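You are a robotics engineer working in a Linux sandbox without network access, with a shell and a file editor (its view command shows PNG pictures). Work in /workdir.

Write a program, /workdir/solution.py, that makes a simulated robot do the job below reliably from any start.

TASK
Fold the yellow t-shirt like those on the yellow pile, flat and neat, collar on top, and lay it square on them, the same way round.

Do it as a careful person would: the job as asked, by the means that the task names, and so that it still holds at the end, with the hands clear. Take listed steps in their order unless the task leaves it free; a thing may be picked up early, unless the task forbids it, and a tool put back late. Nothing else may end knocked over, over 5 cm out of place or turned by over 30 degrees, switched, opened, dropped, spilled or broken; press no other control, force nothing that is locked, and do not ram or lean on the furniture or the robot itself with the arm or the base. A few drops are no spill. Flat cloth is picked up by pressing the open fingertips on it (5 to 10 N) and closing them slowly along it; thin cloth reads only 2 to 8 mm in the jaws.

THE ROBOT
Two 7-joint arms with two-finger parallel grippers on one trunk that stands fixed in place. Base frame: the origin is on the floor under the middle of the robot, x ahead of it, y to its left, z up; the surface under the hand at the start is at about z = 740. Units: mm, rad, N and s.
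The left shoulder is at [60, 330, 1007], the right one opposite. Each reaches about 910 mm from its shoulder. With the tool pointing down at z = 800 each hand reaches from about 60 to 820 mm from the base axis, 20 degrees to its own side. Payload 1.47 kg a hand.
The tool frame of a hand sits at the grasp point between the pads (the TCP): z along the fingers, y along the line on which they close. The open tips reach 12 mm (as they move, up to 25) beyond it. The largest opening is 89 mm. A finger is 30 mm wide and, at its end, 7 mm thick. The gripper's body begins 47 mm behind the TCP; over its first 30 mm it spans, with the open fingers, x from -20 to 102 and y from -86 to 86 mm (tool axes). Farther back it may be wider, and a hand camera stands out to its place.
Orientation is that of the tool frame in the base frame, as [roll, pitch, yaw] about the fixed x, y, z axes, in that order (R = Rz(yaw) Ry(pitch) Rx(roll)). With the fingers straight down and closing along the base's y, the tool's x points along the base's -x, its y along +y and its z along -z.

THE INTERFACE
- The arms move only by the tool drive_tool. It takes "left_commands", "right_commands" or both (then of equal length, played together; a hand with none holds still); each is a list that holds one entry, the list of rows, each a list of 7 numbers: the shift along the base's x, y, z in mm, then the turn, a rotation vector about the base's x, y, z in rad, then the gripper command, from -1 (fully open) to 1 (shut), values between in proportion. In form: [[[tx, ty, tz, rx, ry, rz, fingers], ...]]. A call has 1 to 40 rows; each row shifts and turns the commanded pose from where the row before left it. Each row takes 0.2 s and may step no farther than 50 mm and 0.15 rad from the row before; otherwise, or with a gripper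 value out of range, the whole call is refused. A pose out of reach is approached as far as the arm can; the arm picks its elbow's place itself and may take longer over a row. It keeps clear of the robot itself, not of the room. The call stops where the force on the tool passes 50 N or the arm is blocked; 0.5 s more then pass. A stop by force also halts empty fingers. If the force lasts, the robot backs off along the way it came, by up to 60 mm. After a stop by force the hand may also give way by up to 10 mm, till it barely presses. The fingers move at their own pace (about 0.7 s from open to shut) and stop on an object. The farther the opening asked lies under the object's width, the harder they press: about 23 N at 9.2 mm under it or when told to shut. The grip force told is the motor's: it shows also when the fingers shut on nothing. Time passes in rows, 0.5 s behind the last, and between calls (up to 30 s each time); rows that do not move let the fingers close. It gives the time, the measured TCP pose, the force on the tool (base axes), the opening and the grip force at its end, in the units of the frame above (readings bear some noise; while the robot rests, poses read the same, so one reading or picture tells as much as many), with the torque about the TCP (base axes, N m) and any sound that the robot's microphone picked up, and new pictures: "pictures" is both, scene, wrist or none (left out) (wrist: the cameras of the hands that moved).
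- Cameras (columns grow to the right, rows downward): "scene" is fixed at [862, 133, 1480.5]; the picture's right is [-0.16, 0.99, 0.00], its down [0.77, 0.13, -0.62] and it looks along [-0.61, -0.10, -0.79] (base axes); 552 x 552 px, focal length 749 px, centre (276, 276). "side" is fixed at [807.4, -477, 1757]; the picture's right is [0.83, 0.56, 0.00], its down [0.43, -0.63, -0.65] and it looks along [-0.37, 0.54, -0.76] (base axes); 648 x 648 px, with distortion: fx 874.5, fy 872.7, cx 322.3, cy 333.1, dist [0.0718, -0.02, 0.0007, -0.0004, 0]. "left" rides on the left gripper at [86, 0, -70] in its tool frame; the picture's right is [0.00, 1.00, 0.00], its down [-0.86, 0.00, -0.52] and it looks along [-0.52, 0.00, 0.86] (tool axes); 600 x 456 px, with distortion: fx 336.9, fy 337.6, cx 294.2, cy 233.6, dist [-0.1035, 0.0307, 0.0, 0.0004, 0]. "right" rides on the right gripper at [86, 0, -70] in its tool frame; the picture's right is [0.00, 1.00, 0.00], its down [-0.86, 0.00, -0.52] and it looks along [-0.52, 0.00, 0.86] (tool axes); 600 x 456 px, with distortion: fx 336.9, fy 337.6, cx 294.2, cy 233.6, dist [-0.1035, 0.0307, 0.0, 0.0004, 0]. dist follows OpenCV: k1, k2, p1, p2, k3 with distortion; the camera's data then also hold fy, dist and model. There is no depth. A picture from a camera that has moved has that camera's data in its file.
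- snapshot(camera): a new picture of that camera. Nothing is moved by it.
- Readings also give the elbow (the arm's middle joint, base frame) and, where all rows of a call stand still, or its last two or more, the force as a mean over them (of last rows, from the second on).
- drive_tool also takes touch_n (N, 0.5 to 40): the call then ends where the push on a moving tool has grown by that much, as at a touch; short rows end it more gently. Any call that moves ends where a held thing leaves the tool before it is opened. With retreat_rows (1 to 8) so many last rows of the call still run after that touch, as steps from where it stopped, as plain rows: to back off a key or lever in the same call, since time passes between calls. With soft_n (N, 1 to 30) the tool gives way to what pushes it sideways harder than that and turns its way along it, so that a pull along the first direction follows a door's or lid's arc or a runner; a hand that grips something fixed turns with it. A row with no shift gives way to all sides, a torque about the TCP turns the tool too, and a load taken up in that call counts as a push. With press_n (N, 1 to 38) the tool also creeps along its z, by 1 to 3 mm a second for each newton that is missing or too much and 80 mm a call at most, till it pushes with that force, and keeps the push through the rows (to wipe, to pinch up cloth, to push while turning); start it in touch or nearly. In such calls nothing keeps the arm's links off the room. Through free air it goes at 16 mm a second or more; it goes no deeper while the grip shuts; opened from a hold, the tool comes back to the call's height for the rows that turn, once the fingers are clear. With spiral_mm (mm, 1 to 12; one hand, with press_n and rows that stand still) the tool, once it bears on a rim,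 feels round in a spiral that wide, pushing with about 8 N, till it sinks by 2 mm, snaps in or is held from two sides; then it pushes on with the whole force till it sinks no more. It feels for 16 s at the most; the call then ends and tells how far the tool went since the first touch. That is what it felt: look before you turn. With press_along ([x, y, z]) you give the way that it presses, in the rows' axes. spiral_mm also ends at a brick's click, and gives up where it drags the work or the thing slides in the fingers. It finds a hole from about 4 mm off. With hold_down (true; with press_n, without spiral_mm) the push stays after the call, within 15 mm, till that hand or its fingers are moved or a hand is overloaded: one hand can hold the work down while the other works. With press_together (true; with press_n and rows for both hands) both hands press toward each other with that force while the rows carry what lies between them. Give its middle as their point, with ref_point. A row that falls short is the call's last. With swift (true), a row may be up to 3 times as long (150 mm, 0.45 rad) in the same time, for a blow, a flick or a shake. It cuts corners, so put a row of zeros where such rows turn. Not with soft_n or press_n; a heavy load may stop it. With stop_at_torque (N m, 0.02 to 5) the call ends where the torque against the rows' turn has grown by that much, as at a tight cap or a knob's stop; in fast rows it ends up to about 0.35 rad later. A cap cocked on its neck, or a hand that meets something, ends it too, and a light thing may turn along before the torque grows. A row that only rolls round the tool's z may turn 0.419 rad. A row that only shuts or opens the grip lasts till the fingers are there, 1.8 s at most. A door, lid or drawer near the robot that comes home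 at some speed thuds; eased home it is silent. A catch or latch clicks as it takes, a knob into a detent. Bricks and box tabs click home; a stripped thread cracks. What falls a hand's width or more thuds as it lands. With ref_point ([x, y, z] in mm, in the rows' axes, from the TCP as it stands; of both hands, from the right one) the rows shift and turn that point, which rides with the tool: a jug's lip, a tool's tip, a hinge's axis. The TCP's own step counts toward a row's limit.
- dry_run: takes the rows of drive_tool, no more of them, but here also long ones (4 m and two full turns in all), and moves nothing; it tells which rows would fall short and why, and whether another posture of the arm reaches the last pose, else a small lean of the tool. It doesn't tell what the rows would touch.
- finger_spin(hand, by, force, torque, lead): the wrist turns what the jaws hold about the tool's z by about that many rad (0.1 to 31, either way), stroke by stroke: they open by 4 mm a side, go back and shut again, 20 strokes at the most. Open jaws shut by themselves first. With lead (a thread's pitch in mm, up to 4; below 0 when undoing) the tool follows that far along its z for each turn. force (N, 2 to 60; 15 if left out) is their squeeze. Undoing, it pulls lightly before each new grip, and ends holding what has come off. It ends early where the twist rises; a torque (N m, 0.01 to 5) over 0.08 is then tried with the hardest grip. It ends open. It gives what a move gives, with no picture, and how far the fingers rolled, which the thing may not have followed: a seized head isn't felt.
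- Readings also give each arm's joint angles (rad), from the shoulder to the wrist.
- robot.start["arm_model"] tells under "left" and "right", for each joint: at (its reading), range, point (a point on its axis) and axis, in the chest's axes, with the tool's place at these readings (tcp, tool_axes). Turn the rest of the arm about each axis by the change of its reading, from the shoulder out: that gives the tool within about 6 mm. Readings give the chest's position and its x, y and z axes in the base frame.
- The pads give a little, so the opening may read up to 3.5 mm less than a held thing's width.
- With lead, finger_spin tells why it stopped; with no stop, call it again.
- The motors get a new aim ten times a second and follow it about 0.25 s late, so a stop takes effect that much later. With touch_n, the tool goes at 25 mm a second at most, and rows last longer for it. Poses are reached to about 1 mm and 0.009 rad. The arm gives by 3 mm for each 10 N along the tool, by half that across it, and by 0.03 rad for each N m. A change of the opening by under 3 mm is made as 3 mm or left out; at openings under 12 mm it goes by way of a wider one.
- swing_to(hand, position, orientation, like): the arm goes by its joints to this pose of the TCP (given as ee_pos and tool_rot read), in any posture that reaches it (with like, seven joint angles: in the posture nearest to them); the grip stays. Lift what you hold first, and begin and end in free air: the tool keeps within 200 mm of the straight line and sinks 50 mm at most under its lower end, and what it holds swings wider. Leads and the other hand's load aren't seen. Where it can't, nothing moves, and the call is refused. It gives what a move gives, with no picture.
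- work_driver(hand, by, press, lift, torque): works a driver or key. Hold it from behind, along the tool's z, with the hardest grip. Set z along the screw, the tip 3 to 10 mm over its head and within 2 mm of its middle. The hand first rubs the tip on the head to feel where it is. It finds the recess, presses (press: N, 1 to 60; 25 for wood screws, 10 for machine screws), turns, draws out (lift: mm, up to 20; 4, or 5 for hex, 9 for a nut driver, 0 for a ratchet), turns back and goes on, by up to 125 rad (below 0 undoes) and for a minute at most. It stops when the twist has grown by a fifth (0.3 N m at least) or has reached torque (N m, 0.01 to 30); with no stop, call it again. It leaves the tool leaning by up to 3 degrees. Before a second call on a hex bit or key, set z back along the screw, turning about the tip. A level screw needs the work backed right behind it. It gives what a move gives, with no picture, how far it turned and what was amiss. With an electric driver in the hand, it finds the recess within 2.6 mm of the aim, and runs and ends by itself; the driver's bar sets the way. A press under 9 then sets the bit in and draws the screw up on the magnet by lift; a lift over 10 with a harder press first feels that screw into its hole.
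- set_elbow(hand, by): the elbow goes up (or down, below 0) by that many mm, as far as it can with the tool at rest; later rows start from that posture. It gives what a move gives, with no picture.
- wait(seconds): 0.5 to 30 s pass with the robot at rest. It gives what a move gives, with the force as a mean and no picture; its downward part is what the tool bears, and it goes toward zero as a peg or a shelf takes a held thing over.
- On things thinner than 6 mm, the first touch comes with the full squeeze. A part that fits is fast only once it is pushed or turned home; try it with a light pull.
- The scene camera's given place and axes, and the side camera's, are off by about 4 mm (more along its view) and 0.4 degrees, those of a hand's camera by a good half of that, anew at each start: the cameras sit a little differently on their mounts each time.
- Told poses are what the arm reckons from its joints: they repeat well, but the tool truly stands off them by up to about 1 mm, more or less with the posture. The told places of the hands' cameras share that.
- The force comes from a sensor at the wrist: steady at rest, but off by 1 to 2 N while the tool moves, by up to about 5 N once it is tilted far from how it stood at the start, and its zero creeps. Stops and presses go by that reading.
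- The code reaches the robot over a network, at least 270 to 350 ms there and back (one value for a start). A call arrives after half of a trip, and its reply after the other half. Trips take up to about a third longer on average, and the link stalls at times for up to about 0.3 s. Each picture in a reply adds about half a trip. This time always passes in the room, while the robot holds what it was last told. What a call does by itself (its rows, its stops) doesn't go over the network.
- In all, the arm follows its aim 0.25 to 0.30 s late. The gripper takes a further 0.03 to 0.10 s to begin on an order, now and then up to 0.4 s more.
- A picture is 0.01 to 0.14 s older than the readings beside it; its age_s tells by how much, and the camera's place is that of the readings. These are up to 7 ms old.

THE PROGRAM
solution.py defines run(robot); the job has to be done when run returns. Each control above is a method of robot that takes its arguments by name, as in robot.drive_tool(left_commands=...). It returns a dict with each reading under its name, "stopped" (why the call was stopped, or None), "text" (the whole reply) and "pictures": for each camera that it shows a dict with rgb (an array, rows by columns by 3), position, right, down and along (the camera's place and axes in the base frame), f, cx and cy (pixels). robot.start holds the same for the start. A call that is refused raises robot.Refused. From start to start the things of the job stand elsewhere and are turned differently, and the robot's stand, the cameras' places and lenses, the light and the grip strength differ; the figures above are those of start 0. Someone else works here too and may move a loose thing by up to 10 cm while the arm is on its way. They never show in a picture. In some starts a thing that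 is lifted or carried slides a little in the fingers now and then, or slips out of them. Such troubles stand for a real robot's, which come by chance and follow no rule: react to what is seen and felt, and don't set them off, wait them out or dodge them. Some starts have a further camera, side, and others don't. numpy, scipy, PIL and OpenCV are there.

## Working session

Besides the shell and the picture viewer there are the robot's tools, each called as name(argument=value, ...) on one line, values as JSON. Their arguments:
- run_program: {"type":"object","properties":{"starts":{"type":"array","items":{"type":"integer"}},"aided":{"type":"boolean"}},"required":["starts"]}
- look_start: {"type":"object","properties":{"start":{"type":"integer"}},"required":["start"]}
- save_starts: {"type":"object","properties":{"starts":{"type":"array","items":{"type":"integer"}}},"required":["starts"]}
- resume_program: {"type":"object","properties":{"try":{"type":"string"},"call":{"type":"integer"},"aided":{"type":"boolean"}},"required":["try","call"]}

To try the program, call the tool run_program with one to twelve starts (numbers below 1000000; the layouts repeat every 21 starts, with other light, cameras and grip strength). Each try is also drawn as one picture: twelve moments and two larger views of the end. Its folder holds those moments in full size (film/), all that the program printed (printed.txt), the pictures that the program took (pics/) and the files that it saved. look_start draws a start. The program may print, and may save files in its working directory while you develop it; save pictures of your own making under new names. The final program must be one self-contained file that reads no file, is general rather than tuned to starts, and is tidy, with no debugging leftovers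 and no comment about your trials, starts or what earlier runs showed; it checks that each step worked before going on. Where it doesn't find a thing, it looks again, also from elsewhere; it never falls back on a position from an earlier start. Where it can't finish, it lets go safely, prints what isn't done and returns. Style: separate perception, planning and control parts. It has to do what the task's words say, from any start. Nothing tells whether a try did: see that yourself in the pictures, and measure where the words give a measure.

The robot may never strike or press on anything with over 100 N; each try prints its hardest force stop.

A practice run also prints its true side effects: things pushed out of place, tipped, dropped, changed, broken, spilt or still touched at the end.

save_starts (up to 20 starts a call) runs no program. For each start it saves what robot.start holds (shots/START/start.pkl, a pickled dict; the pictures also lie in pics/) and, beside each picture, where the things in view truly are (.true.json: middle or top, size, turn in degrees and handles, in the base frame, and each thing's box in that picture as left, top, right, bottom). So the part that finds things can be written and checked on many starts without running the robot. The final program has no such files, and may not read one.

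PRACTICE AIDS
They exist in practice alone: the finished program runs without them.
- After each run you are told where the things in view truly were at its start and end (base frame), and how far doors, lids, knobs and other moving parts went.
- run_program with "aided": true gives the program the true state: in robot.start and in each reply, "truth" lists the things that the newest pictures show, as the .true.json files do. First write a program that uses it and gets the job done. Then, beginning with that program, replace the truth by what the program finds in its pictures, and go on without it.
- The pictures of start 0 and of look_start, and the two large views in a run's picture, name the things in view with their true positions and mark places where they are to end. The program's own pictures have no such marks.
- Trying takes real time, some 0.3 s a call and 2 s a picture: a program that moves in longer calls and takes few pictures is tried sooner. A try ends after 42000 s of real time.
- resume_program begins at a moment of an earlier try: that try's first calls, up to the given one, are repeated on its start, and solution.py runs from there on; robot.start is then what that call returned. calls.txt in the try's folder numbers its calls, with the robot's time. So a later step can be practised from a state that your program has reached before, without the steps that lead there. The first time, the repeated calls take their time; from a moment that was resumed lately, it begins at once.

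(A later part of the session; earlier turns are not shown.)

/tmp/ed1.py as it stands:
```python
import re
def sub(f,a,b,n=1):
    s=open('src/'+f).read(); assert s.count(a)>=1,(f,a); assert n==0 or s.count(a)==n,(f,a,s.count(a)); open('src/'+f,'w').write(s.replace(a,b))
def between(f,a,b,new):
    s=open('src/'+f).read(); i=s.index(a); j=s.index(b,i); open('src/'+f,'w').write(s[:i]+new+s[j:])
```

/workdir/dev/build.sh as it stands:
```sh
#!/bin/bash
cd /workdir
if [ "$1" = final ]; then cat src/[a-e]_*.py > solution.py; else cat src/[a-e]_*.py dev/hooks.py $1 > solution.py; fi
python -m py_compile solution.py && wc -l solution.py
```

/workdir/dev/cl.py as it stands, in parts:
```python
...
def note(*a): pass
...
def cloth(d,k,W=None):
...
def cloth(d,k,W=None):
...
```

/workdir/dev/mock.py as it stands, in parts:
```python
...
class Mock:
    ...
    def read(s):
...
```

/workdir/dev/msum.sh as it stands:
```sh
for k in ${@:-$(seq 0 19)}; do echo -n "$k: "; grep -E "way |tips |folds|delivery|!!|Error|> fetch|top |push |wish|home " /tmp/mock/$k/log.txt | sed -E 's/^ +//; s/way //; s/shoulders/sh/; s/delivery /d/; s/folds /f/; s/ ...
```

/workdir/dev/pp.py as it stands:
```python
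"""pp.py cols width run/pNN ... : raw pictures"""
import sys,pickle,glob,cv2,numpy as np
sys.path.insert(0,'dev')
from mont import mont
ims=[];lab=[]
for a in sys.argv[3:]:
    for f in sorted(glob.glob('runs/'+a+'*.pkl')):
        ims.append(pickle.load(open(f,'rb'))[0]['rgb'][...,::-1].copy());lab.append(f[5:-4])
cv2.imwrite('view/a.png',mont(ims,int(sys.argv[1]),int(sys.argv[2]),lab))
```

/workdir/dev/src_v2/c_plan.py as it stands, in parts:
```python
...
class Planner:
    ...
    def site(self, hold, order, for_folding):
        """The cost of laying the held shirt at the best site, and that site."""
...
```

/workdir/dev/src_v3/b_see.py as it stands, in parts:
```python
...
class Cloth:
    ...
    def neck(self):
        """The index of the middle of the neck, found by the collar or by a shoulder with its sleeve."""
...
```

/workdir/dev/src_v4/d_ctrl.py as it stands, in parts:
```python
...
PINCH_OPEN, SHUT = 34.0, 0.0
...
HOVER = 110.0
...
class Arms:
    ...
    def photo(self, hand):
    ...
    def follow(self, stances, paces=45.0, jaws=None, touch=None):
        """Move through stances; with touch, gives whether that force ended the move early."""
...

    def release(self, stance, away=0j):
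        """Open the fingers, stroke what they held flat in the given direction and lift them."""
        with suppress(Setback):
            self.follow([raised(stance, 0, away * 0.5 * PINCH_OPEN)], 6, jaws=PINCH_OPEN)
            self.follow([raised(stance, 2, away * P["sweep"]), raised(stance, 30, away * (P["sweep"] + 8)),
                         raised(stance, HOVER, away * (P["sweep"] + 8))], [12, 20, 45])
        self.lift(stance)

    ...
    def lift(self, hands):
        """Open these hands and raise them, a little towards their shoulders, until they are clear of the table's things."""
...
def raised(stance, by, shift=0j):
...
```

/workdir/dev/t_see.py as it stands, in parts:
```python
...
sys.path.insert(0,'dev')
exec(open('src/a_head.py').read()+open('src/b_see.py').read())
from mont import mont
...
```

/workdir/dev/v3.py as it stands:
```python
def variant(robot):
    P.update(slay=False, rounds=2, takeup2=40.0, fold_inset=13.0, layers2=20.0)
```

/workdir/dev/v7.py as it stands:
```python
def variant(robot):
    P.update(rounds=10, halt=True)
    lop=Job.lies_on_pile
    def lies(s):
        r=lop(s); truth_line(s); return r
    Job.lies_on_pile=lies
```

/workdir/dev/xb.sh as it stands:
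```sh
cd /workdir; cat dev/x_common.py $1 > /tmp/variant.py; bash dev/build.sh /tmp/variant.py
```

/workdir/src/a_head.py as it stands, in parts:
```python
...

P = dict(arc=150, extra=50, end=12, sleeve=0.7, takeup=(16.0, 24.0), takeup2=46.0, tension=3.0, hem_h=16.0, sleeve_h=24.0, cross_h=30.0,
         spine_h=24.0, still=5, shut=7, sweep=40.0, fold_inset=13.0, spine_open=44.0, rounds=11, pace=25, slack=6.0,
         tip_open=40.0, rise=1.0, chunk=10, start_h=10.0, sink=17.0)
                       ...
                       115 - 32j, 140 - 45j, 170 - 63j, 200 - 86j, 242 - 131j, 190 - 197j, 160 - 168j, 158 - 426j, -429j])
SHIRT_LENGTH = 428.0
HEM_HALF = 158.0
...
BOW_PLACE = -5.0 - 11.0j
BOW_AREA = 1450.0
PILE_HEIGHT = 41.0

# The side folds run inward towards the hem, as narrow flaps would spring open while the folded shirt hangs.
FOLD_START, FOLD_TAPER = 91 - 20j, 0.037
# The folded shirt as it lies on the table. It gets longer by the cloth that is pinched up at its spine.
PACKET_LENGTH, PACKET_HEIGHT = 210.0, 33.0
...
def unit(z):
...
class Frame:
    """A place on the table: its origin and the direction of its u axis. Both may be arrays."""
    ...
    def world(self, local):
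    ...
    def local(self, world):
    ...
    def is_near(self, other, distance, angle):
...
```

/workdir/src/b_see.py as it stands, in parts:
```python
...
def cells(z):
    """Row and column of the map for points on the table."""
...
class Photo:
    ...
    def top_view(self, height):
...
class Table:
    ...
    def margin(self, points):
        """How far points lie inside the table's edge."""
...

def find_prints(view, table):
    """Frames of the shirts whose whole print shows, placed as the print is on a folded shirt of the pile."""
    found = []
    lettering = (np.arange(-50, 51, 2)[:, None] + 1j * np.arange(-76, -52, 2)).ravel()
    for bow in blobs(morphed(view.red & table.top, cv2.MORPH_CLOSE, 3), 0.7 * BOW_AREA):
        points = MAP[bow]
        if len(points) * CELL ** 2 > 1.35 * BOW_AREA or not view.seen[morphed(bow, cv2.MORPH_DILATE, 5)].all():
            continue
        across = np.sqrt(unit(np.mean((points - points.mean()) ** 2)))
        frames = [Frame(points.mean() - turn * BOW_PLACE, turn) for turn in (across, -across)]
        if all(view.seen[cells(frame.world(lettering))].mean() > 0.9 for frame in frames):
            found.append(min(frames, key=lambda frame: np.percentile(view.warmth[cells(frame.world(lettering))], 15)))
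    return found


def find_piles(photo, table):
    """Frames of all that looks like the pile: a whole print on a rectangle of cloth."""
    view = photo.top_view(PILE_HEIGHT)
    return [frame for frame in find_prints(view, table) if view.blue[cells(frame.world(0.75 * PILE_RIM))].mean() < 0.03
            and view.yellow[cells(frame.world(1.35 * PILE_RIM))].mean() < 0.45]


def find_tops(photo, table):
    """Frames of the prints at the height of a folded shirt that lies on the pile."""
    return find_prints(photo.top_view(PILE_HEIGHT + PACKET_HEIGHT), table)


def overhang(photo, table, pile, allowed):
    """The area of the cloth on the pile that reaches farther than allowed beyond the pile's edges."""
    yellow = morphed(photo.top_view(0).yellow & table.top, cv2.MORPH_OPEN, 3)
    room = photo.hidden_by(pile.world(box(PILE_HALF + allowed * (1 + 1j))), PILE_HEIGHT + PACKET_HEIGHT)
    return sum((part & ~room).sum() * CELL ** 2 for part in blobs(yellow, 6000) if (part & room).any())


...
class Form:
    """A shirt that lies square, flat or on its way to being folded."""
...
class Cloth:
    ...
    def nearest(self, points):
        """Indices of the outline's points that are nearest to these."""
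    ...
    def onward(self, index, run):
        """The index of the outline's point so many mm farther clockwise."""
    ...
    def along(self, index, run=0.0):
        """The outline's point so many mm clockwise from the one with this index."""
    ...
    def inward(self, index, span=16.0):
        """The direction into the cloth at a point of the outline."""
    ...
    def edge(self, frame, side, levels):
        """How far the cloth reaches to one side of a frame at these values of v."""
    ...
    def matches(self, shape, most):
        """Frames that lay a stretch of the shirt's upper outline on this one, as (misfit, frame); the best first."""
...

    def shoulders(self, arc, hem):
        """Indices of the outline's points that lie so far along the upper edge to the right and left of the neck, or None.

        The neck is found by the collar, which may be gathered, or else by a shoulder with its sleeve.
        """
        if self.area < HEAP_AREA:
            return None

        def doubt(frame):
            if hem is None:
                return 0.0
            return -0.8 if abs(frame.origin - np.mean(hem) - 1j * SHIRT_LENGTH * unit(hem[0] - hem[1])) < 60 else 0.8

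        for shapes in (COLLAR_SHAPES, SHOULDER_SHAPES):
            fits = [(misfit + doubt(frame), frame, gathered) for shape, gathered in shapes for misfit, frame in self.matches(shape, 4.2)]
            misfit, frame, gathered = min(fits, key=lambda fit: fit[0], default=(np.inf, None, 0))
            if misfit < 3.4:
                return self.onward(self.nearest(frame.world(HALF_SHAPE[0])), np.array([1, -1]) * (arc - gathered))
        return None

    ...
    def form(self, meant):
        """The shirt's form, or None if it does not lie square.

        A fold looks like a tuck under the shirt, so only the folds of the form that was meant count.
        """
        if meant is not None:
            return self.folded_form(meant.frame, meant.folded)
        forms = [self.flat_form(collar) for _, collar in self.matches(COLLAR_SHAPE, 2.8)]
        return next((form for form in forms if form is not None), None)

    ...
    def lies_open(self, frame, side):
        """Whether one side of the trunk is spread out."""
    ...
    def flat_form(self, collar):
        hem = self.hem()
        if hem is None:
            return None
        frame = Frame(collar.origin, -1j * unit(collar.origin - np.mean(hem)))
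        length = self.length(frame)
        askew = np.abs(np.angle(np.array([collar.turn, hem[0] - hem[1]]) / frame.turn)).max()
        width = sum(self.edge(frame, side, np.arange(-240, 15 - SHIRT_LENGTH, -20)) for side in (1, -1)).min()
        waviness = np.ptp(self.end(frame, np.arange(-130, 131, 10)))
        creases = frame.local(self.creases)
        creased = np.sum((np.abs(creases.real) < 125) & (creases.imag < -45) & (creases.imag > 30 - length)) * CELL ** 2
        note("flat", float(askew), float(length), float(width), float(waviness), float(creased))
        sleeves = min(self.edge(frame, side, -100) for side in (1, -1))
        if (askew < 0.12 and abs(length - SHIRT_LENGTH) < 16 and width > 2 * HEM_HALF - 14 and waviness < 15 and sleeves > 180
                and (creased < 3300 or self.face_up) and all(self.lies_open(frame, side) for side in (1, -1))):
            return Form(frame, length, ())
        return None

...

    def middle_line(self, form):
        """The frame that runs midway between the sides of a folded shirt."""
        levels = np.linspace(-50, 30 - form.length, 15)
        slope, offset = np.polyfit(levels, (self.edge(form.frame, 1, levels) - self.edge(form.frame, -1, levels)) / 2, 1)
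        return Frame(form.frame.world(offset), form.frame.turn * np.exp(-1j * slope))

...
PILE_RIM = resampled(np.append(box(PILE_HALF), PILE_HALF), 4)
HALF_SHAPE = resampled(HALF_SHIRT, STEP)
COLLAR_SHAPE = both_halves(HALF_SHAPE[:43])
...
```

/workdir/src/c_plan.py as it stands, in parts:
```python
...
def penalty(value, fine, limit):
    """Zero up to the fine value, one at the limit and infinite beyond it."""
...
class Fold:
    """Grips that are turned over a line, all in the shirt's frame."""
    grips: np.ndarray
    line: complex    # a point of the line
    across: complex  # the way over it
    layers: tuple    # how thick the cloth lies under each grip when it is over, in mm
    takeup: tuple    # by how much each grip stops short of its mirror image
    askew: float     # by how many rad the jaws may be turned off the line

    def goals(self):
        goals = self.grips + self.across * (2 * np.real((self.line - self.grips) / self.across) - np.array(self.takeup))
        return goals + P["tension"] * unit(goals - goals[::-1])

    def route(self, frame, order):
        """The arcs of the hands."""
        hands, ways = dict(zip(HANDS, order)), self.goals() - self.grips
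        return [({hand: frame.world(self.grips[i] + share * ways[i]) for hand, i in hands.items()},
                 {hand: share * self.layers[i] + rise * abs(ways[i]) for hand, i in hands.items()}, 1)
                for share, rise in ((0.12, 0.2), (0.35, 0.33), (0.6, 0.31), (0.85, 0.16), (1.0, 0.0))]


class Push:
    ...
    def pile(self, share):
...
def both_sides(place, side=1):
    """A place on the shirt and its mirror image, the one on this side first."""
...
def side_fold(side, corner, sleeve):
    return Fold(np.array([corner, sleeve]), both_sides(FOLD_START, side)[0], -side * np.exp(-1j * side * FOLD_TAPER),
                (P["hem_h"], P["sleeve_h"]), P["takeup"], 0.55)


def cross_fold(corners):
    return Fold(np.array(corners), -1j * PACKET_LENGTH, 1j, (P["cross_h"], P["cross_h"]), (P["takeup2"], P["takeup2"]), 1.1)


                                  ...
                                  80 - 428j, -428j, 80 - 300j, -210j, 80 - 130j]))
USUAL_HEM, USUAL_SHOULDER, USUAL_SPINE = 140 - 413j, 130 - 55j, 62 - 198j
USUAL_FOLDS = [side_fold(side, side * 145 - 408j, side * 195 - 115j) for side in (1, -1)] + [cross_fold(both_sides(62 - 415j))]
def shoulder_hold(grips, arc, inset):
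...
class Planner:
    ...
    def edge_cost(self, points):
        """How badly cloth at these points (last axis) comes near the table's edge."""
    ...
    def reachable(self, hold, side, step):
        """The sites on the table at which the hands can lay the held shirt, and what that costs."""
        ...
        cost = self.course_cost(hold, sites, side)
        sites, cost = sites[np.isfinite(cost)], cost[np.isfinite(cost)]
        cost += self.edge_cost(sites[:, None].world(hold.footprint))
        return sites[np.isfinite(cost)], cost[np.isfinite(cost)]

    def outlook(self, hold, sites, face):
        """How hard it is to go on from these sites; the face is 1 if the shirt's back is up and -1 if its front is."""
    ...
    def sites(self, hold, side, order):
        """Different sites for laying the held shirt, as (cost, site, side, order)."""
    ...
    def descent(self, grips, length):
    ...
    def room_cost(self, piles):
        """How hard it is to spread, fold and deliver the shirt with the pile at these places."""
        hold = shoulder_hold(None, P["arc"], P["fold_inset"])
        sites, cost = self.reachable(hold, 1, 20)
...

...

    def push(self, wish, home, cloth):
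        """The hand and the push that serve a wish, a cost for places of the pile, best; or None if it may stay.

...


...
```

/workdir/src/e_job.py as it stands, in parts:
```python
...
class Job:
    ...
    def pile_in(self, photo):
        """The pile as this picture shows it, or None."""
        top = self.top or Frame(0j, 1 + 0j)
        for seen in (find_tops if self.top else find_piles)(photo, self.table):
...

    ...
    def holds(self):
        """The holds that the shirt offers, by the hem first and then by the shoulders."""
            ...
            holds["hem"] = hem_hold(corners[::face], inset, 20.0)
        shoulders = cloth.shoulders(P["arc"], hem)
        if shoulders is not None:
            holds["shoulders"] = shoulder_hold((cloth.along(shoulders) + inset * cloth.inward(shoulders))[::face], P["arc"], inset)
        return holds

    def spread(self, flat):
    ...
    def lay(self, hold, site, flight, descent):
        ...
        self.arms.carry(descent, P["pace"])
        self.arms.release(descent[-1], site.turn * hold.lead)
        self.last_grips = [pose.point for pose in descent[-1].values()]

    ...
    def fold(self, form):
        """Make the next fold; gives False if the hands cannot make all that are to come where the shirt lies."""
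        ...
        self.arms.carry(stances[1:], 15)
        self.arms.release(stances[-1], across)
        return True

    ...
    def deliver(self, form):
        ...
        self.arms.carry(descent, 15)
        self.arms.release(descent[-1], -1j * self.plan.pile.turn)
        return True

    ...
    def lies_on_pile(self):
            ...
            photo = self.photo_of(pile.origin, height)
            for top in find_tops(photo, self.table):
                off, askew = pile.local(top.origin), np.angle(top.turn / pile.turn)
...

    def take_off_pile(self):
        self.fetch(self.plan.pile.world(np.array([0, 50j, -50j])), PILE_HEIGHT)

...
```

View /workdir/view/a.png

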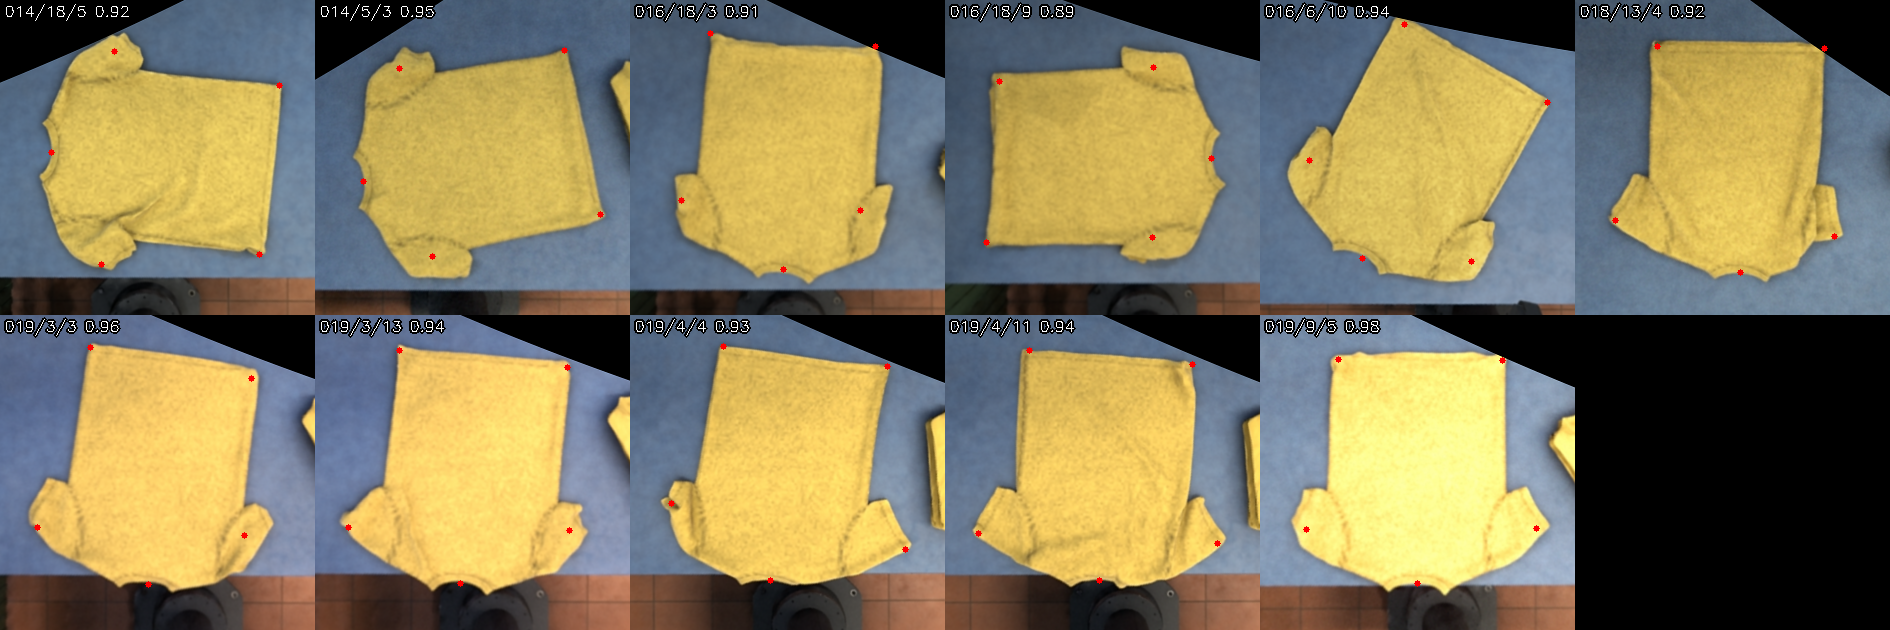

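```bash
cd /workdir; python dev/fin.py -5,-4,-3,-2,-1 019_start19; grep -A22 "> deliver" runs/019_start19/log.txt | cut -c1-230 | sed -E 's/ J\[[^]]*\] ey-?[0-9]+//g'; grep -B8 -A3 "fell short" runs/019_start19/log.txt | cut -c1-420 | head -16; ls runs/019_start19/*.pkl | tail -14 | tr '\n' ' '
```

```text
> deliver Form
  delivery 1.14
  > take {l:P[(585,170) h0 yaw85 lean0.20@-95] r:P[(580,42) h0 yaw85 lean0.50@85]} 44.00 20.00
    #272 drive14 t=708.2/4857 l:[556.  184.  936.3]F[-0.5 -0.4  0.3]w43.9 r:[553.6  13.9 937.4]F[-0.3 -0.2 -0.7]w44.4  
    #273 drive2 t=709.4/4858 l:[585.9 174.2 876.9]F[-0.2 -0.5  0.3]w43.9 r:[579.7  29.7 878.4]F[-0.1 -0.3 -0.7]w44.4  
    #274 snap p58_left open=0.24
    #275 snap p59_right open=0.24
    #276 drive2 t=711.5/4860 l:[584.6 175.4 831.1]F[-0.1 -0.6  0. ]w43.9 r:[578.   30.2 832.3]F[ 0.1  0.3 -0.5]w43.9  
    #277 drive5 t=714.4/4872 l:[584.7 174.9 786.8]F[-0.4 -0.4  0.2]w43.9 r:[578.6  30.  787.5]F[ 0.   0.2 -0.9]w43.9  
    #278 drive12 t=724.5/4997 l:[585.2 173.6 773.6]F[-1.1 -0.6  5.9]w7.9 r:[579.7  31.  772.6]F[-0.8  0.4  5.9]w6.8  
  #279 drive25 t=730.4/5064 l:[ 703.3 -176.8 1008.5]F[ 0.1 -0.9  0. ]w6.8 r:[ 709.3 -329.4 1009.7]F[-0.3  0.6 -0.6]w6.5  
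  > pile_moved
    #280 snap p60_left open=0.08
    #281 snap p61_right open=0.09
    piles [(0.58,1.12)]
  < pile_moved False
  #282 drive21 t=736.5/5140 l:[ 516.8 -183.   835. ]F[ 0.2 -1.2 -0.1]w6.8 r:[ 524.5 -332.1  833.2]F[ 0.4  1.3 -0.3]w6.5  
  #283 drive3 t=737.9/5160 l:[ 499.6 -184.9  834.4]F[-0.1 -0.2  0. ]w33.6 r:[ 507.8 -333.5  833.7]F[ 0.1  0.5 -0.6]w34.4  
  #284 drive6 t=740.0/5183 l:[ 468.4 -185.3  943. ]F[-0.1 -0.6 -0.5]w33.6 r:[ 477.3 -333.5  944.2]F[ 0.   0.1 -1. ]w34.4  
< deliver True
> lies_on_pile
  #285 drive13 t=743.4/5185 l:[ 356.7  329.2 1146.4]F[ 0.2 -0.2 -0.1]w88.3 r:[ 528.6 -264.8 1085.6]F[-0.2 -0.3 -0.5]w88.8  
  #286 drive1 t=744.4/5186 r:[ 528.2 -265.1 1085.3]F[-0.3 -0.3 -0.6]w88.8  
  swivel 168.28
  #54 set_e0 t=152.9/1469 r:[ 472.7 -100.9 1191.4]F[ 0.1 -0.3 -0.6]w2.4 J[0.8 1.3 2.3 3. ] ey-89  right hand out of reach, approached as far as the arm can: row 1
  swivel 171.74
  #55 drive4 t=154.8/1486 l:[ 728.3 -110.1 1138.2]F[0.1 0.2 0.3]w1.9 J[ 1.2  0.   0.1 -2.8] ey331 r:[ 471.6 -100.3 1143. ]F[ 0.2 -0.1 -0.4]w2.4 J[0.8 1.3 2.2 3. ] ey-62  
  swivel 196.01
  #56 set_e0 t=156.1/1499 r:[ 472.1  -99.8 1143.3]F[ 0.2 -0.3 -0.3]w2.4 J[0.9 1.1 2.  3.1] ey-75  right hand out of reach, approached as far as the arm can: row 1
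  swivel 205.49
  #57 drive24 t=158.3/1553 l:[ 736.2  -59.2 1093.7]F[0.1 0.5 0.5]w1.9 J[ 1.3 -0.2  0.1 -2.7] ey383 r:[ 477.7  -55.6 1106.8]F[ 0.2 -0.2 -0.5]w2.4 J[0.6 1.6 2.4 3.1] ey-55  right hand out of reach, approached as far as the arm can: row 3 (row 3: joint 7 at its end (1 is at the shoulder); short by 12.0 mm and 0.0 rad)
  !! spread Setback('the left hand fell short of its goal')
> let_go
  swivel 168.07
  #58 set_e0 t=159.5/1579 r:[ 477.7  -55.5 1106.8]F[ 0.  -0.1 -0.5]w2.4 J[0.7 1.5 2.3 3.1] ey-52  right hand out of reach, approached as far as the arm can: row 1
runs/019_start19/p52_right.pkl runs/019_start19/p53_left.pkl runs/019_start19/p54_left.pkl runs/019_start19/p55_right.pkl runs/019_start19/p56_right.pkl runs/019_start19/p57_left.pkl runs/019_start19/p58_left.pkl runs/019_start19/p59_right.pkl runs/019_start19/p60_left.pkl runs/019_start19/p61_right.pkl runs/019_start19/p62_right.pkl runs/019_start19/p63_scene.pkl runs/019_start19/p64_right.pkl runs/019_start19/p65_left.pkl 
```

```bash
cd /workdir; python dev/pp.py 5 380 019_start19/p{47,50,53,56,57,62,63,64} 019_start3/p{33,37} 2>&1 | tail -2
```

```text
(no output)
```

View /workdir/view/a.png

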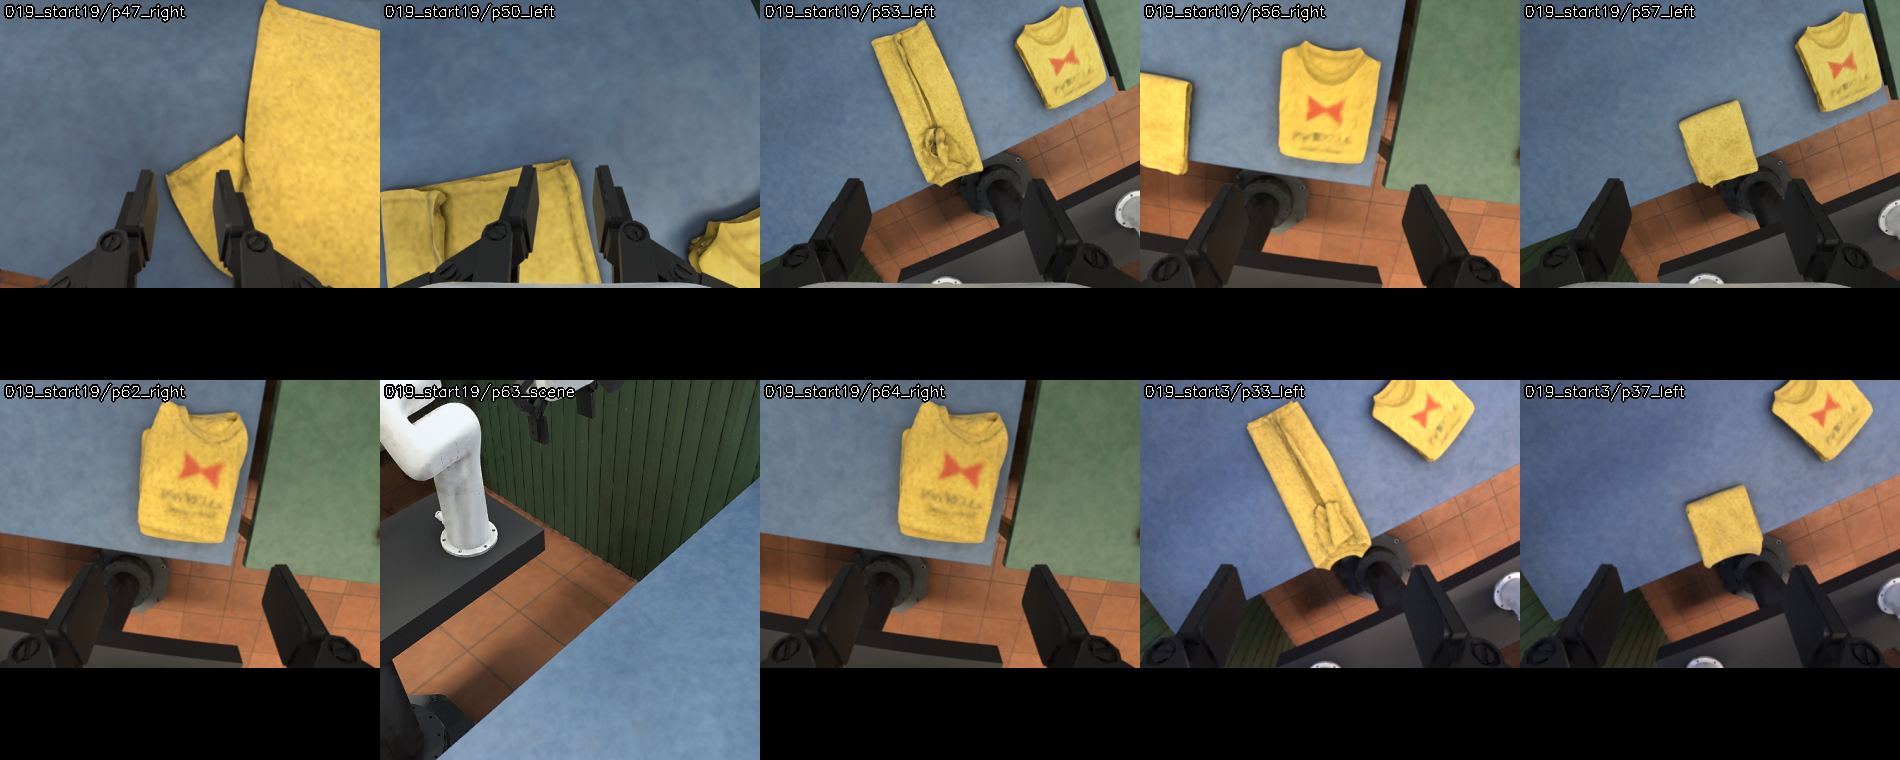

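```bash
cd /workdir; cat > /tmp/e.py <<'E'
exec(open('/tmp/ed1.py').read())
sub('a_head.py','takeup2=46.0','takeup2=40.0')
sub('a_head.py','91 - 20j, 0.037','94 - 20j, 0.044')
sub('a_head.py','SHIRT_LENGTH = 428.0','SHIRT_LENGTH = 430.0')
sub('b_see.py','self.matches(COLLAR_SHAPE, 2.8)','self.matches(COLLAR_SHAPE, 3.8)')
between('b_see.py','        if (askew < 0.12 and abs(length','    def middle_line','''        if (askew < 0.12 and -10 < length - SHIRT_LENGTH < 18 and width > 2 * HEM_HALF - 14 and waviness < 20 and sleeves > 180
                and (creased < 3000 or self.face_up) and all(self.lies_open(frame, side) for side in (1, -1))):
            # The hem tells the shirt's place better than the collar does, which may gape or droop.
            return Form(Frame(frame.world(1j * (SHIRT_LENGTH - length)), frame.turn), SHIRT_LENGTH, ())
        return None

    def folded_form(self, frame, sides):
        length = self.length(frame)
        levels = np.linspace(-50, 30 - length, 15)
        shown = levels > -PACKET_LENGTH
        offs = {side: self.edge(frame, side, levels) - FOLD_START.real - FOLD_TAPER * (levels - FOLD_START.imag) for side in sides}
        note("offs", float(length), *[off[::2].round().astype(int) for off in offs.values()])
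        if abs(length - SHIRT_LENGTH) > 26 and (len(sides) < 2 or abs(length - PACKET_LENGTH) > 18):
            return None
        folded = tuple(side for side, off in offs.items()
                       if off[shown].min() > -23 and off.min() > -28 and off.max() < (20 if shown.all() else 14))
        if len(folded) == 2 and sum(offs.values())[shown].min() < -22:
            return None
        return Form(frame, length, folded) if all(side in folded or self.lies_open(frame, side) for side in (1, -1)) else None

''')
sub('b_see.py','''        across = np.sqrt(unit(np.mean((points - points.mean()) ** 2)))
        frames = [Frame(points.mean() - turn * BOW_PLACE, turn) for turn in (across, -across)]
        if all(view.seen[cells(frame.world(lettering))].mean() > 0.9 for frame in frames):
            found.append(min(frames, key=lambda frame: np.percentile(view.warmth[cells(frame.world(lettering))], 15)))
    return found
''','''        across = np.sqrt(unit(np.mean((points - points.mean()) ** 2)))
        found.append([Frame(points.mean() - turn * BOW_PLACE, turn) for turn in (across, -across)])
    return found
''')
sub('b_see.py','''    lettering = (np.arange(-50, 51, 2)[:, None] + 1j * np.arange(-76, -52, 2)).ravel()
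    for bow''','''    for bow''')
sub('b_see.py','def find_prints(view, table):\n    """Frames of the shirts whose whole print shows, placed as the print is on a folded shirt of the pile."""',
 'def find_bows(view, table):\n    """For each whole bow, the two frames in which a folded shirt may lie that bears it."""')
between('b_see.py','def find_piles(','def overhang(','''def find_piles(photo, table):
    """Frames of all that looks like the pile: a bow with lettering below it on a rectangle of cloth."""
    view = photo.top_view(PILE_HEIGHT)
    frames = [min(ways, key=lambda frame: np.percentile(view.warmth[cells(frame.world(LETTERING))], 15))
              for ways in find_bows(view, table) if all(view.seen[cells(frame.world(LETTERING))].mean() > 0.9 for frame in ways)]
    return [frame for frame in frames if view.blue[cells(frame.world(0.75 * PILE_RIM))].mean() < 0.03
            and view.yellow[cells(frame.world(1.35 * PILE_RIM))].mean() < 0.45]


def find_top(photo, table, pile):
    """The frame of the shirt that lies face up on the pile, as its bow tells it; or None."""
    frames = (frame for ways in find_bows(photo.top_view(PILE_HEIGHT + PACKET_HEIGHT), table) for frame in ways)
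    return next((frame for frame in frames if frame.is_near(pile, 150, np.pi / 2)), None)


''')
sub('a_head.py','BOW_AREA = 1450.0\n','BOW_AREA = 1450.0\nLETTERING = (np.arange(-50, 51, 2)[:, None] + 1j * np.arange(-76, -52, 2)).ravel()\n')
between('e_job.py','        top = self.top or Frame','    def find_pile','''        if self.top:
            seen = find_top(photo, self.table, self.plan.pile)
            return seen and Frame(seen.world(self.top.local(0)), seen.turn / self.top.turn)
        return next((pile for pile in find_piles(photo, self.table) if abs(pile.origin - self.plan.pile.origin) < 140), None)

''')
between('e_job.py','            for top in find_tops','    def take_off_pile','''            top = find_top(photo, self.table, pile)
            if top:
                off, askew = pile.local(top.origin), np.angle(top.turn / pile.turn)
                note("top", off, float(np.degrees(askew)), [overhang(photo, self.table, pile, a) for a in (0, 4, 8, 12)])
                if (abs(off.real) < 15 and -5 < off.imag < 30 and abs(askew) < 0.12 and overhang(photo, self.table, pile, 8) < 150
                        or P.get("halt")):
                    self.top = Frame(off, top.turn / pile.turn)
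                return self.top is not None
        return False

''')
# sweep
sub('c_plan.py','    askew: float     # by how many rad the jaws may be turned off the line\n','    askew: float     # by how many rad the jaws may be turned off the line\n    stroke: float    # how far the fingers stroke the cloth flat once they are open\n')
sub('c_plan.py','P["takeup"], 0.55)','P["takeup"], 0.55, P["sweep"])')
sub('c_plan.py','P["takeup2"]), 1.1)','P["takeup2"]), 1.1, 0.0)')
between('d_ctrl.py','    def release(','    def push(','''    def release(self, stance, away, stroke):
        """Open the fingers, stroke what they held flat in the given direction and lift them."""
        half = 0.5 * PINCH_OPEN
        with suppress(Setback):
            self.follow([raised(stance, 0, away * half)], 6, jaws=PINCH_OPEN)
            self.follow([raised(stance, by, away * max(stroke + on, half)) for by, on in ((2, 0), (30, 8), (HOVER, 8))], [12, 20, 45])
        self.lift(stance)

''')
sub('e_job.py','self.arms.release(descent[-1], site.turn * hold.lead)','self.arms.release(descent[-1], site.turn * hold.lead, P["sweep"])')
sub('e_job.py','self.arms.release(stances[-1], across)','self.arms.release(stances[-1], across, fold.stroke)')
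sub('e_job.py','self.arms.release(descent[-1], -1j * self.plan.pile.turn)','self.arms.release(descent[-1], -1j * self.plan.pile.turn, P["sweep"])')
# overhang cost
sub('c_plan.py','''        cost += self.edge_cost(sites[:, None].world(hold.footprint))
''','''        cost += self.edge_cost(sites[:, None].world(hold.footprint))
        if hold.known:
            cost += 8 * penalty(-self.table.margin(sites[:, None].world(both_sides(54))).min(-1), -10, 40)
''')
# shoulder arcs
between('e_job.py','        shoulders = cloth.shoulders(','        return holds\n','''        neck = cloth.neck(hem)
        for arc in SHOULDER_ARCS if neck else ():
            index = cloth.onward(neck[0], np.array([1, -1]) * (arc - neck[1]))
            holds["shoulders"] = shoulder_hold((cloth.along(index) + inset * cloth.inward(index))[::face], arc, inset)
            if self.table.margin(holds["shoulders"].grips).min() > 20:
                break
''')
sub('b_see.py','''    def shoulders(self, arc, hem):
        """Indices of the outline's points that lie so far along the upper edge to the right and left of the neck, or None.
''','''    def neck(self, hem):
        """The index of the outline's point in the middle of the neck and the length of edge gathered beside it, or None.
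''')
sub('b_see.py','return self.onward(self.nearest(frame.world(HALF_SHAPE[0])), np.array([1, -1]) * (arc - gathered))','return self.nearest(frame.world(HALF_SHAPE[0])), gathered')
sub('c_plan.py','shoulder_hold(None, P["arc"], P["fold_inset"])','shoulder_hold(None, SHOULDER_ARCS[0], P["fold_inset"])')
sub('c_plan.py','USUAL_HEM, USUAL_SHOULDER,','SHOULDER_ARCS = 150, 170, 190, 210  # how far from the neck the shoulders are taken; the nearest that the table bears\nUSUAL_HEM, USUAL_SHOULDER,')
sub('a_head.py','arc=150, ','')
E
python /tmp/e.py; sed -i 's/tops=.*/x=find_top(ph,T,pile);tops=x and (np.round(pile.local(x.origin)),round(float(np.degrees(np.angle(x.turn\/pile.turn))),1))/' dev/top.py
grep -n "shoulders(" dev/*.py | head; bash dev/build.sh dev/v0.py >/dev/null; (timeout 550 python dev/mock.py 0 3 4 9 >/dev/null 2>&1 & timeout 550 python dev/mock.py 12 18 19 5 >/dev/null 2>&1; wait); bash dev/msum.sh 0 3 4 9 12 18 19 5 | grep .
```

```text
0: wish 60 11.4 7.5;push right 739,-244@-61 729,-226@-61;.;tips 1.3 425,90@90 189.0;.;hem 9.0 380,120@90;.;sh 7.1 380,105@90;f[0.4 0.6];!! fold TypeError('fold.<locals>.<lambda>() takes from 2 to 3 positional arguments but 4 were given');TypeError: fold.<locals>.<lambda>() takes from 2 to 3 positional arguments but 4 were given;
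3: .;tips 2.8 835,135@-90 185.8;.;hem 10.0 415,45@90;.;sh 12.0 400,60@90;f[0.6 0.8];!! fold TypeError('fold.<locals>.<lambda>() takes from 2 to 3 positional arguments but 4 were given');TypeError: fold.<locals>.<lambda>() takes from 2 to 3 positional arguments but 4 were given;
4: wish 124 33.2 10.9;push left 666,-84@-121 609,-259@-86;.;tips 2.0 831,105@-90 187.6;.;hem 9.3 411,105@82;.;sh 11.1 411,60@90;f[0.7 1.0];!! fold TypeError('fold.<locals>.<lambda>() takes from 2 to 3 positional arguments but 4 were given');TypeError: fold.<locals>.<lambda>() takes from 2 to 3 positional arguments but 4 were given;
9: wish 170 6.1 5.7;push right 553,-150@-75 579,-246@-66;.;tips 1.2 800,105@-90 187.3;.;hem 5.0 380,105@90;.;sh 5.9 365,120@90;f[0.4 0.4];!! fold TypeError('fold.<locals>.<lambda>() takes from 2 to 3 positional arguments but 4 were given');TypeError: fold.<locals>.<lambda>() takes from 2 to 3 positional arguments but 4 were given;
12: wish 557 32.2 7.2;push left 594,60@-77 636,-218@-77;.;tips 1.1 796,150@-90 189.3;.;hem 4.9 376,120@90;.;sh 6.0 376,150@82;f[0.6 0.3];!! fold TypeError('fold.<locals>.<lambda>() takes from 2 to 3 positional arguments but 4 were given');TypeError: fold.<locals>.<lambda>() takes from 2 to 3 positional arguments but 4 were given;
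18: .;tips 1.8 816,0@-90 190.8;wish 452 12.7 8.8;push right 660,-584@-119 634,-341@-59;.;hem 7.6 411,15@90;.;sh 8.9 411,15@90;f[0.8 0.8];!! fold TypeError('fold.<locals>.<lambda>() takes from 2 to 3 positional arguments but 4 were given');TypeError: fold.<locals>.<lambda>() takes from 2 to 3 positional arguments but 4 were given;
19: wish 317 32.6 12.5;push left 668,37@-114 584,-254@-88;.;tips 2.2 822,105@-90 189.1;.;hem 10.4 417,105@82;.;sh 12.2 417,105@82;f[1.4 0.5];!! fold TypeError('fold.<locals>.<lambda>() takes from 2 to 3 positional arguments but 4 were given');TypeError: fold.<locals>.<lambda>() takes from 2 to 3 positional arguments but 4 were given;
5: wish 318 9.4 4.3;push right 649,-370@-74 602,-280@-57;.;tips 0.3 765,120@-90 184.8;.;hem 2.8 330,75@90;.;sh 3.4 330,75@90;f[0.2 0.2];!! fold TypeError('fold.<locals>.<lambda>() takes from 2 to 3 positional arguments but 4 were given');TypeError: fold.<locals>.<lambda>() takes from 2 to 3 positional arguments but 4 were given;
```

```bash
cd /workdir; grep -n "lambda" dev/mock.py dev/v0.py | cut -c1-220; cat dev/v0.py | head -40
```

```text
dev/v0.py:1:def variant(robot): P.update(rounds=12,hang=lambda j:0)
def variant(robot): P.update(rounds=12,hang=lambda j:0)
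```

```bash
cd /workdir; grep -n "lambda\|release" dev/*.py | grep -i "release" | cut -c1-240
```

```text
dev/mock_script.py:21:    _rel=Arms.release;got=[]
dev/mock_script.py:22:    Arms.release=lambda s,st,away=0j:(got.append(away),_rel(s,st,away))
dev/mock_script.py:23:    r=_fold(self,form);Arms.release=_rel
dev/x1.py:20:    self.arms.release(stances[-1], 1j*plan.pile.turn)
```

```bash
cd /workdir; sed -i 's/lambda s,st,away=0j:(got.append(away),_rel(s,st,away))/lambda s,st,away,*a:(got.append(away),_rel(s,st,away,*a))/' dev/mock_script.py; (timeout 550 python dev/mock.py 0 3 4 9 >/dev/null 2>&1 & timeout 550 python dev/mock.py 12 18 19 5 >/dev/null 2>&1; wait); bash dev/msum.sh 0 3 4 9 12 18 19 5 | grep . | sed 's/.*sh /sh /' | cut -c1-300
```

```text
sh right 659,-91@-51 739,-244@-61;home 743,-248@-59 739,-244@-61;
sh 12.0 400,60@90;f[0.6 0.8];f[0.6];f[2.6];.;d1.0;top;
sh right 615,-264@-84 666,-84@-121;home 672,-88@-118 666,-84@-121;
sh right 585,-251@-63 553,-150@-75;home 559,-154@-71 553,-150@-75;
sh right 642,-222@-75 594,60@-77;home 600,55@-77 594,60@-77;
sh right 640,-346@-56 660,-584@-119;home 665,-588@-116 660,-584@-119;
sh right 590,-259@-85 668,37@-114;home 672,33@-111 668,37@-114;
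sh right 608,-285@-54 649,-370@-74;home 655,-375@-72 649,-370@-74;
```

```bash
cd /workdir; sed -i 's/rounds=10/rounds=13/' dev/v7.py; bash dev/xb.sh dev/v7.py
```

```text
1761 solution.py
```

run_program(starts=[21,24,33,39,26,31], aided=true)

```text
start 21: the program ran to its end; ended at 479 s after 195 calls; force stops 0; side effects: none; picture: runs/020_start21/film.png
truly, at the start (base frame, mm): yellow school t-shirt middle [549.0, 94.0, 766.0], its own corners (two of the hem, then the upper outer ends) [[565.0, 84.0, 741.0], [543.0, 147.0, 741.0], [528.0, 186.0, 745.0], [600.0, 9.0, 741.0]], the middle of its top edge [570.0, 207.0, 741.0], 24% lying open
truly, at the end (base frame, mm): yellow school t-shirt middle [717.0, -250.0, 798.0], its own corners (two of the hem, then the upper outer ends) [[755.0, -184.0, 803.0], [822.0, -241.0, 786.0], [742.0, -231.0, 794.0], [702.0, -185.0, 801.0]], the middle of its top edge [803.0, -188.0, 783.0], 26% lying open; folded yellow t-shirt middle [737.0, -248.0, 771.0], turned -64.0 degrees; folded yellow t-shirt middle [738.0, -252.0, 750.0], turned -64.0 degrees
Done: the shirt lies folded on the pile.

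start 24: the program ran to its end; ended at 529 s after 213 calls; force stops 0; side effects: none; picture: runs/020_start24/film.png
truly, at the start (base frame, mm): yellow school t-shirt middle [612.0, 36.0, 766.0], its own corners (two of the hem, then the upper outer ends) [[626.0, 23.0, 741.0], [617.0, 89.0, 741.0], [611.0, 131.0, 745.0], [644.0, -57.0, 741.0]], the middle of its top edge [657.0, 142.0, 741.0], 24% lying open; folded yellow t-shirt middle [668.0, -254.0, 771.0], turned -64.0 degrees; folded yellow t-shirt middle [670.0, -265.0, 750.0], turned -67.0 degrees
truly, at the end (base frame, mm): yellow school t-shirt middle [663.0, -260.0, 798.0], its own corners (two of the hem, then the upper outer ends) [[722.0, -191.0, 797.0], [754.0, -244.0, 794.0], [720.0, -297.0, 809.0], [681.0, -193.0, 798.0]], the middle of its top edge [756.0, -211.0, 783.0], 25% lying open; folded yellow t-shirt middle [667.0, -260.0, 771.0], turned -66.0 degrees; folded yellow t-shirt middle [668.0, -263.0, 750.0], turned -66.0 degrees
Done: the shirt lies folded on the pile.

start 33: the program ran to its end; ended at 801 s after 311 calls; force stops 0; side effects: school pile was pushed out of place; picture: runs/020_start33/film.png
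truly, at the start (base frame, mm): yellow school t-shirt middle [516.0, 330.0, 766.0], its own corners (two of the hem, then the upper outer ends) [[534.0, 325.0, 741.0], [495.0, 379.0, 741.0], [469.0, 412.0, 745.0], [589.0, 263.0, 741.0]], the middle of its top edge [504.0, 444.0, 741.0], 24% lying open; folded yellow t-shirt middle [594.0, 60.0, 771.0], turned -78.0 degrees; folded yellow t-shirt middle [596.0, 58.0, 750.0], turned -81.0 degrees
truly, at the end (base frame, mm): yellow school t-shirt middle [589.0, 197.0, 745.0], its own corners (two of the hem, then the upper outer ends) [[390.0, 3.0, 745.0], [706.0, -47.0, 751.0], [774.0, 251.0, 750.0], [432.0, 310.0, 748.0]], the middle of its top edge [630.0, 387.0, 742.0], 94% lying open; folded yellow t-shirt middle [601.0, -129.0, 771.0], turned -94.0 degrees; folded yellow t-shirt middle [605.0, -132.0, 750.0], turned -94.0 degrees
Setback: the cloth slipped out of the fingers
Not done: the shirt does not lie folded on the pile.
Not done: the pile does not stand where it stood.

start 39: the program ran to its end; ended at 883 s after 362 calls; force stops 0; side effects: none; picture: runs/020_start39/film.png
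truly, at the start (base frame, mm): yellow school t-shirt middle [619.0, -165.0, 766.0], its own corners (two of the hem, then the upper outer ends) [[635.0, -175.0, 741.0], [614.0, -112.0, 741.0], [600.0, -72.0, 745.0], [668.0, -251.0, 741.0]], the middle of its top edge [642.0, -53.0, 741.0], 24% lying open; folded yellow t-shirt middle [660.0, -584.0, 771.0], turned -120.0 degrees; folded yellow t-shirt middle [653.0, -586.0, 750.0], turned -122.0 degrees
truly, at the end (base frame, mm): yellow school t-shirt middle [635.0, 37.0, 746.0], its own corners (two of the hem, then the upper outer ends) [[856.0, 187.0, 742.0], [843.0, -94.0, 759.0], [504.0, -178.0, 748.0], [582.0, 190.0, 741.0]], the middle of its top edge [436.0, 39.0, 742.0], 90% lying open
Not done: the shirt does not lie folded on the pile.

start 26: the program ran to its end; ended at 399 s after 168 calls; force stops 0; side effects: none; picture: runs/020_start26/film.png
truly, at the start (base frame, mm): yellow school t-shirt middle [529.0, 17.0, 766.0], its own corners (two of the hem, then the upper outer ends) [[547.0, 13.0, 741.0], [505.0, 65.0, 741.0], [478.0, 97.0, 745.0], [605.0, -46.0, 741.0]], the middle of its top edge [511.0, 131.0, 741.0], 24% lying open
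truly, at the end (base frame, mm): yellow school t-shirt middle [642.0, -377.0, 798.0], its own corners (two of the hem, then the upper outer ends) [[697.0, -309.0, 785.0], [723.0, -400.0, 793.0], [684.0, -417.0, 810.0], [670.0, -335.0, 803.0]], the middle of its top edge [755.0, -341.0, 782.0], 28% lying open; folded yellow t-shirt middle [646.0, -376.0, 771.0], turned -76.0 degrees; folded yellow t-shirt middle [648.0, -372.0, 750.0], turned -76.0 degrees
Done: the shirt lies folded on the pile.

start 31: the program ran to its end; ended at 471 s after 185 calls; force stops 0; side effects: none; picture: runs/020_start31/film.png
truly, at the start (base frame, mm): yellow school t-shirt middle [499.0, 290.0, 766.0], its own corners (two of the hem, then the upper outer ends) [[514.0, 279.0, 741.0], [497.0, 344.0, 741.0], [485.0, 384.0, 745.0], [543.0, 202.0, 741.0]], the middle of its top edge [529.0, 401.0, 741.0], 24% lying open; folded yellow t-shirt middle [518.0, -25.0, 771.0], turned -88.0 degrees; folded yellow t-shirt middle [518.0, -33.0, 750.0], turned -91.0 degrees
truly, at the end (base frame, mm): yellow school t-shirt middle [502.0, -12.0, 796.0], its own corners (two of the hem, then the upper outer ends) [[589.0, 25.0, 795.0], [597.0, -41.0, 786.0], [542.0, -50.0, 791.0], [520.0, 26.0, 806.0]], the middle of its top edge [613.0, -6.0, 783.0], 26% lying open; folded yellow t-shirt middle [513.0, -17.0, 771.0], turned -86.0 degrees; folded yellow t-shirt middle [517.0, -16.0, 750.0], turned -86.0 degrees
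Done: the shirt lies folded on the pile.
```

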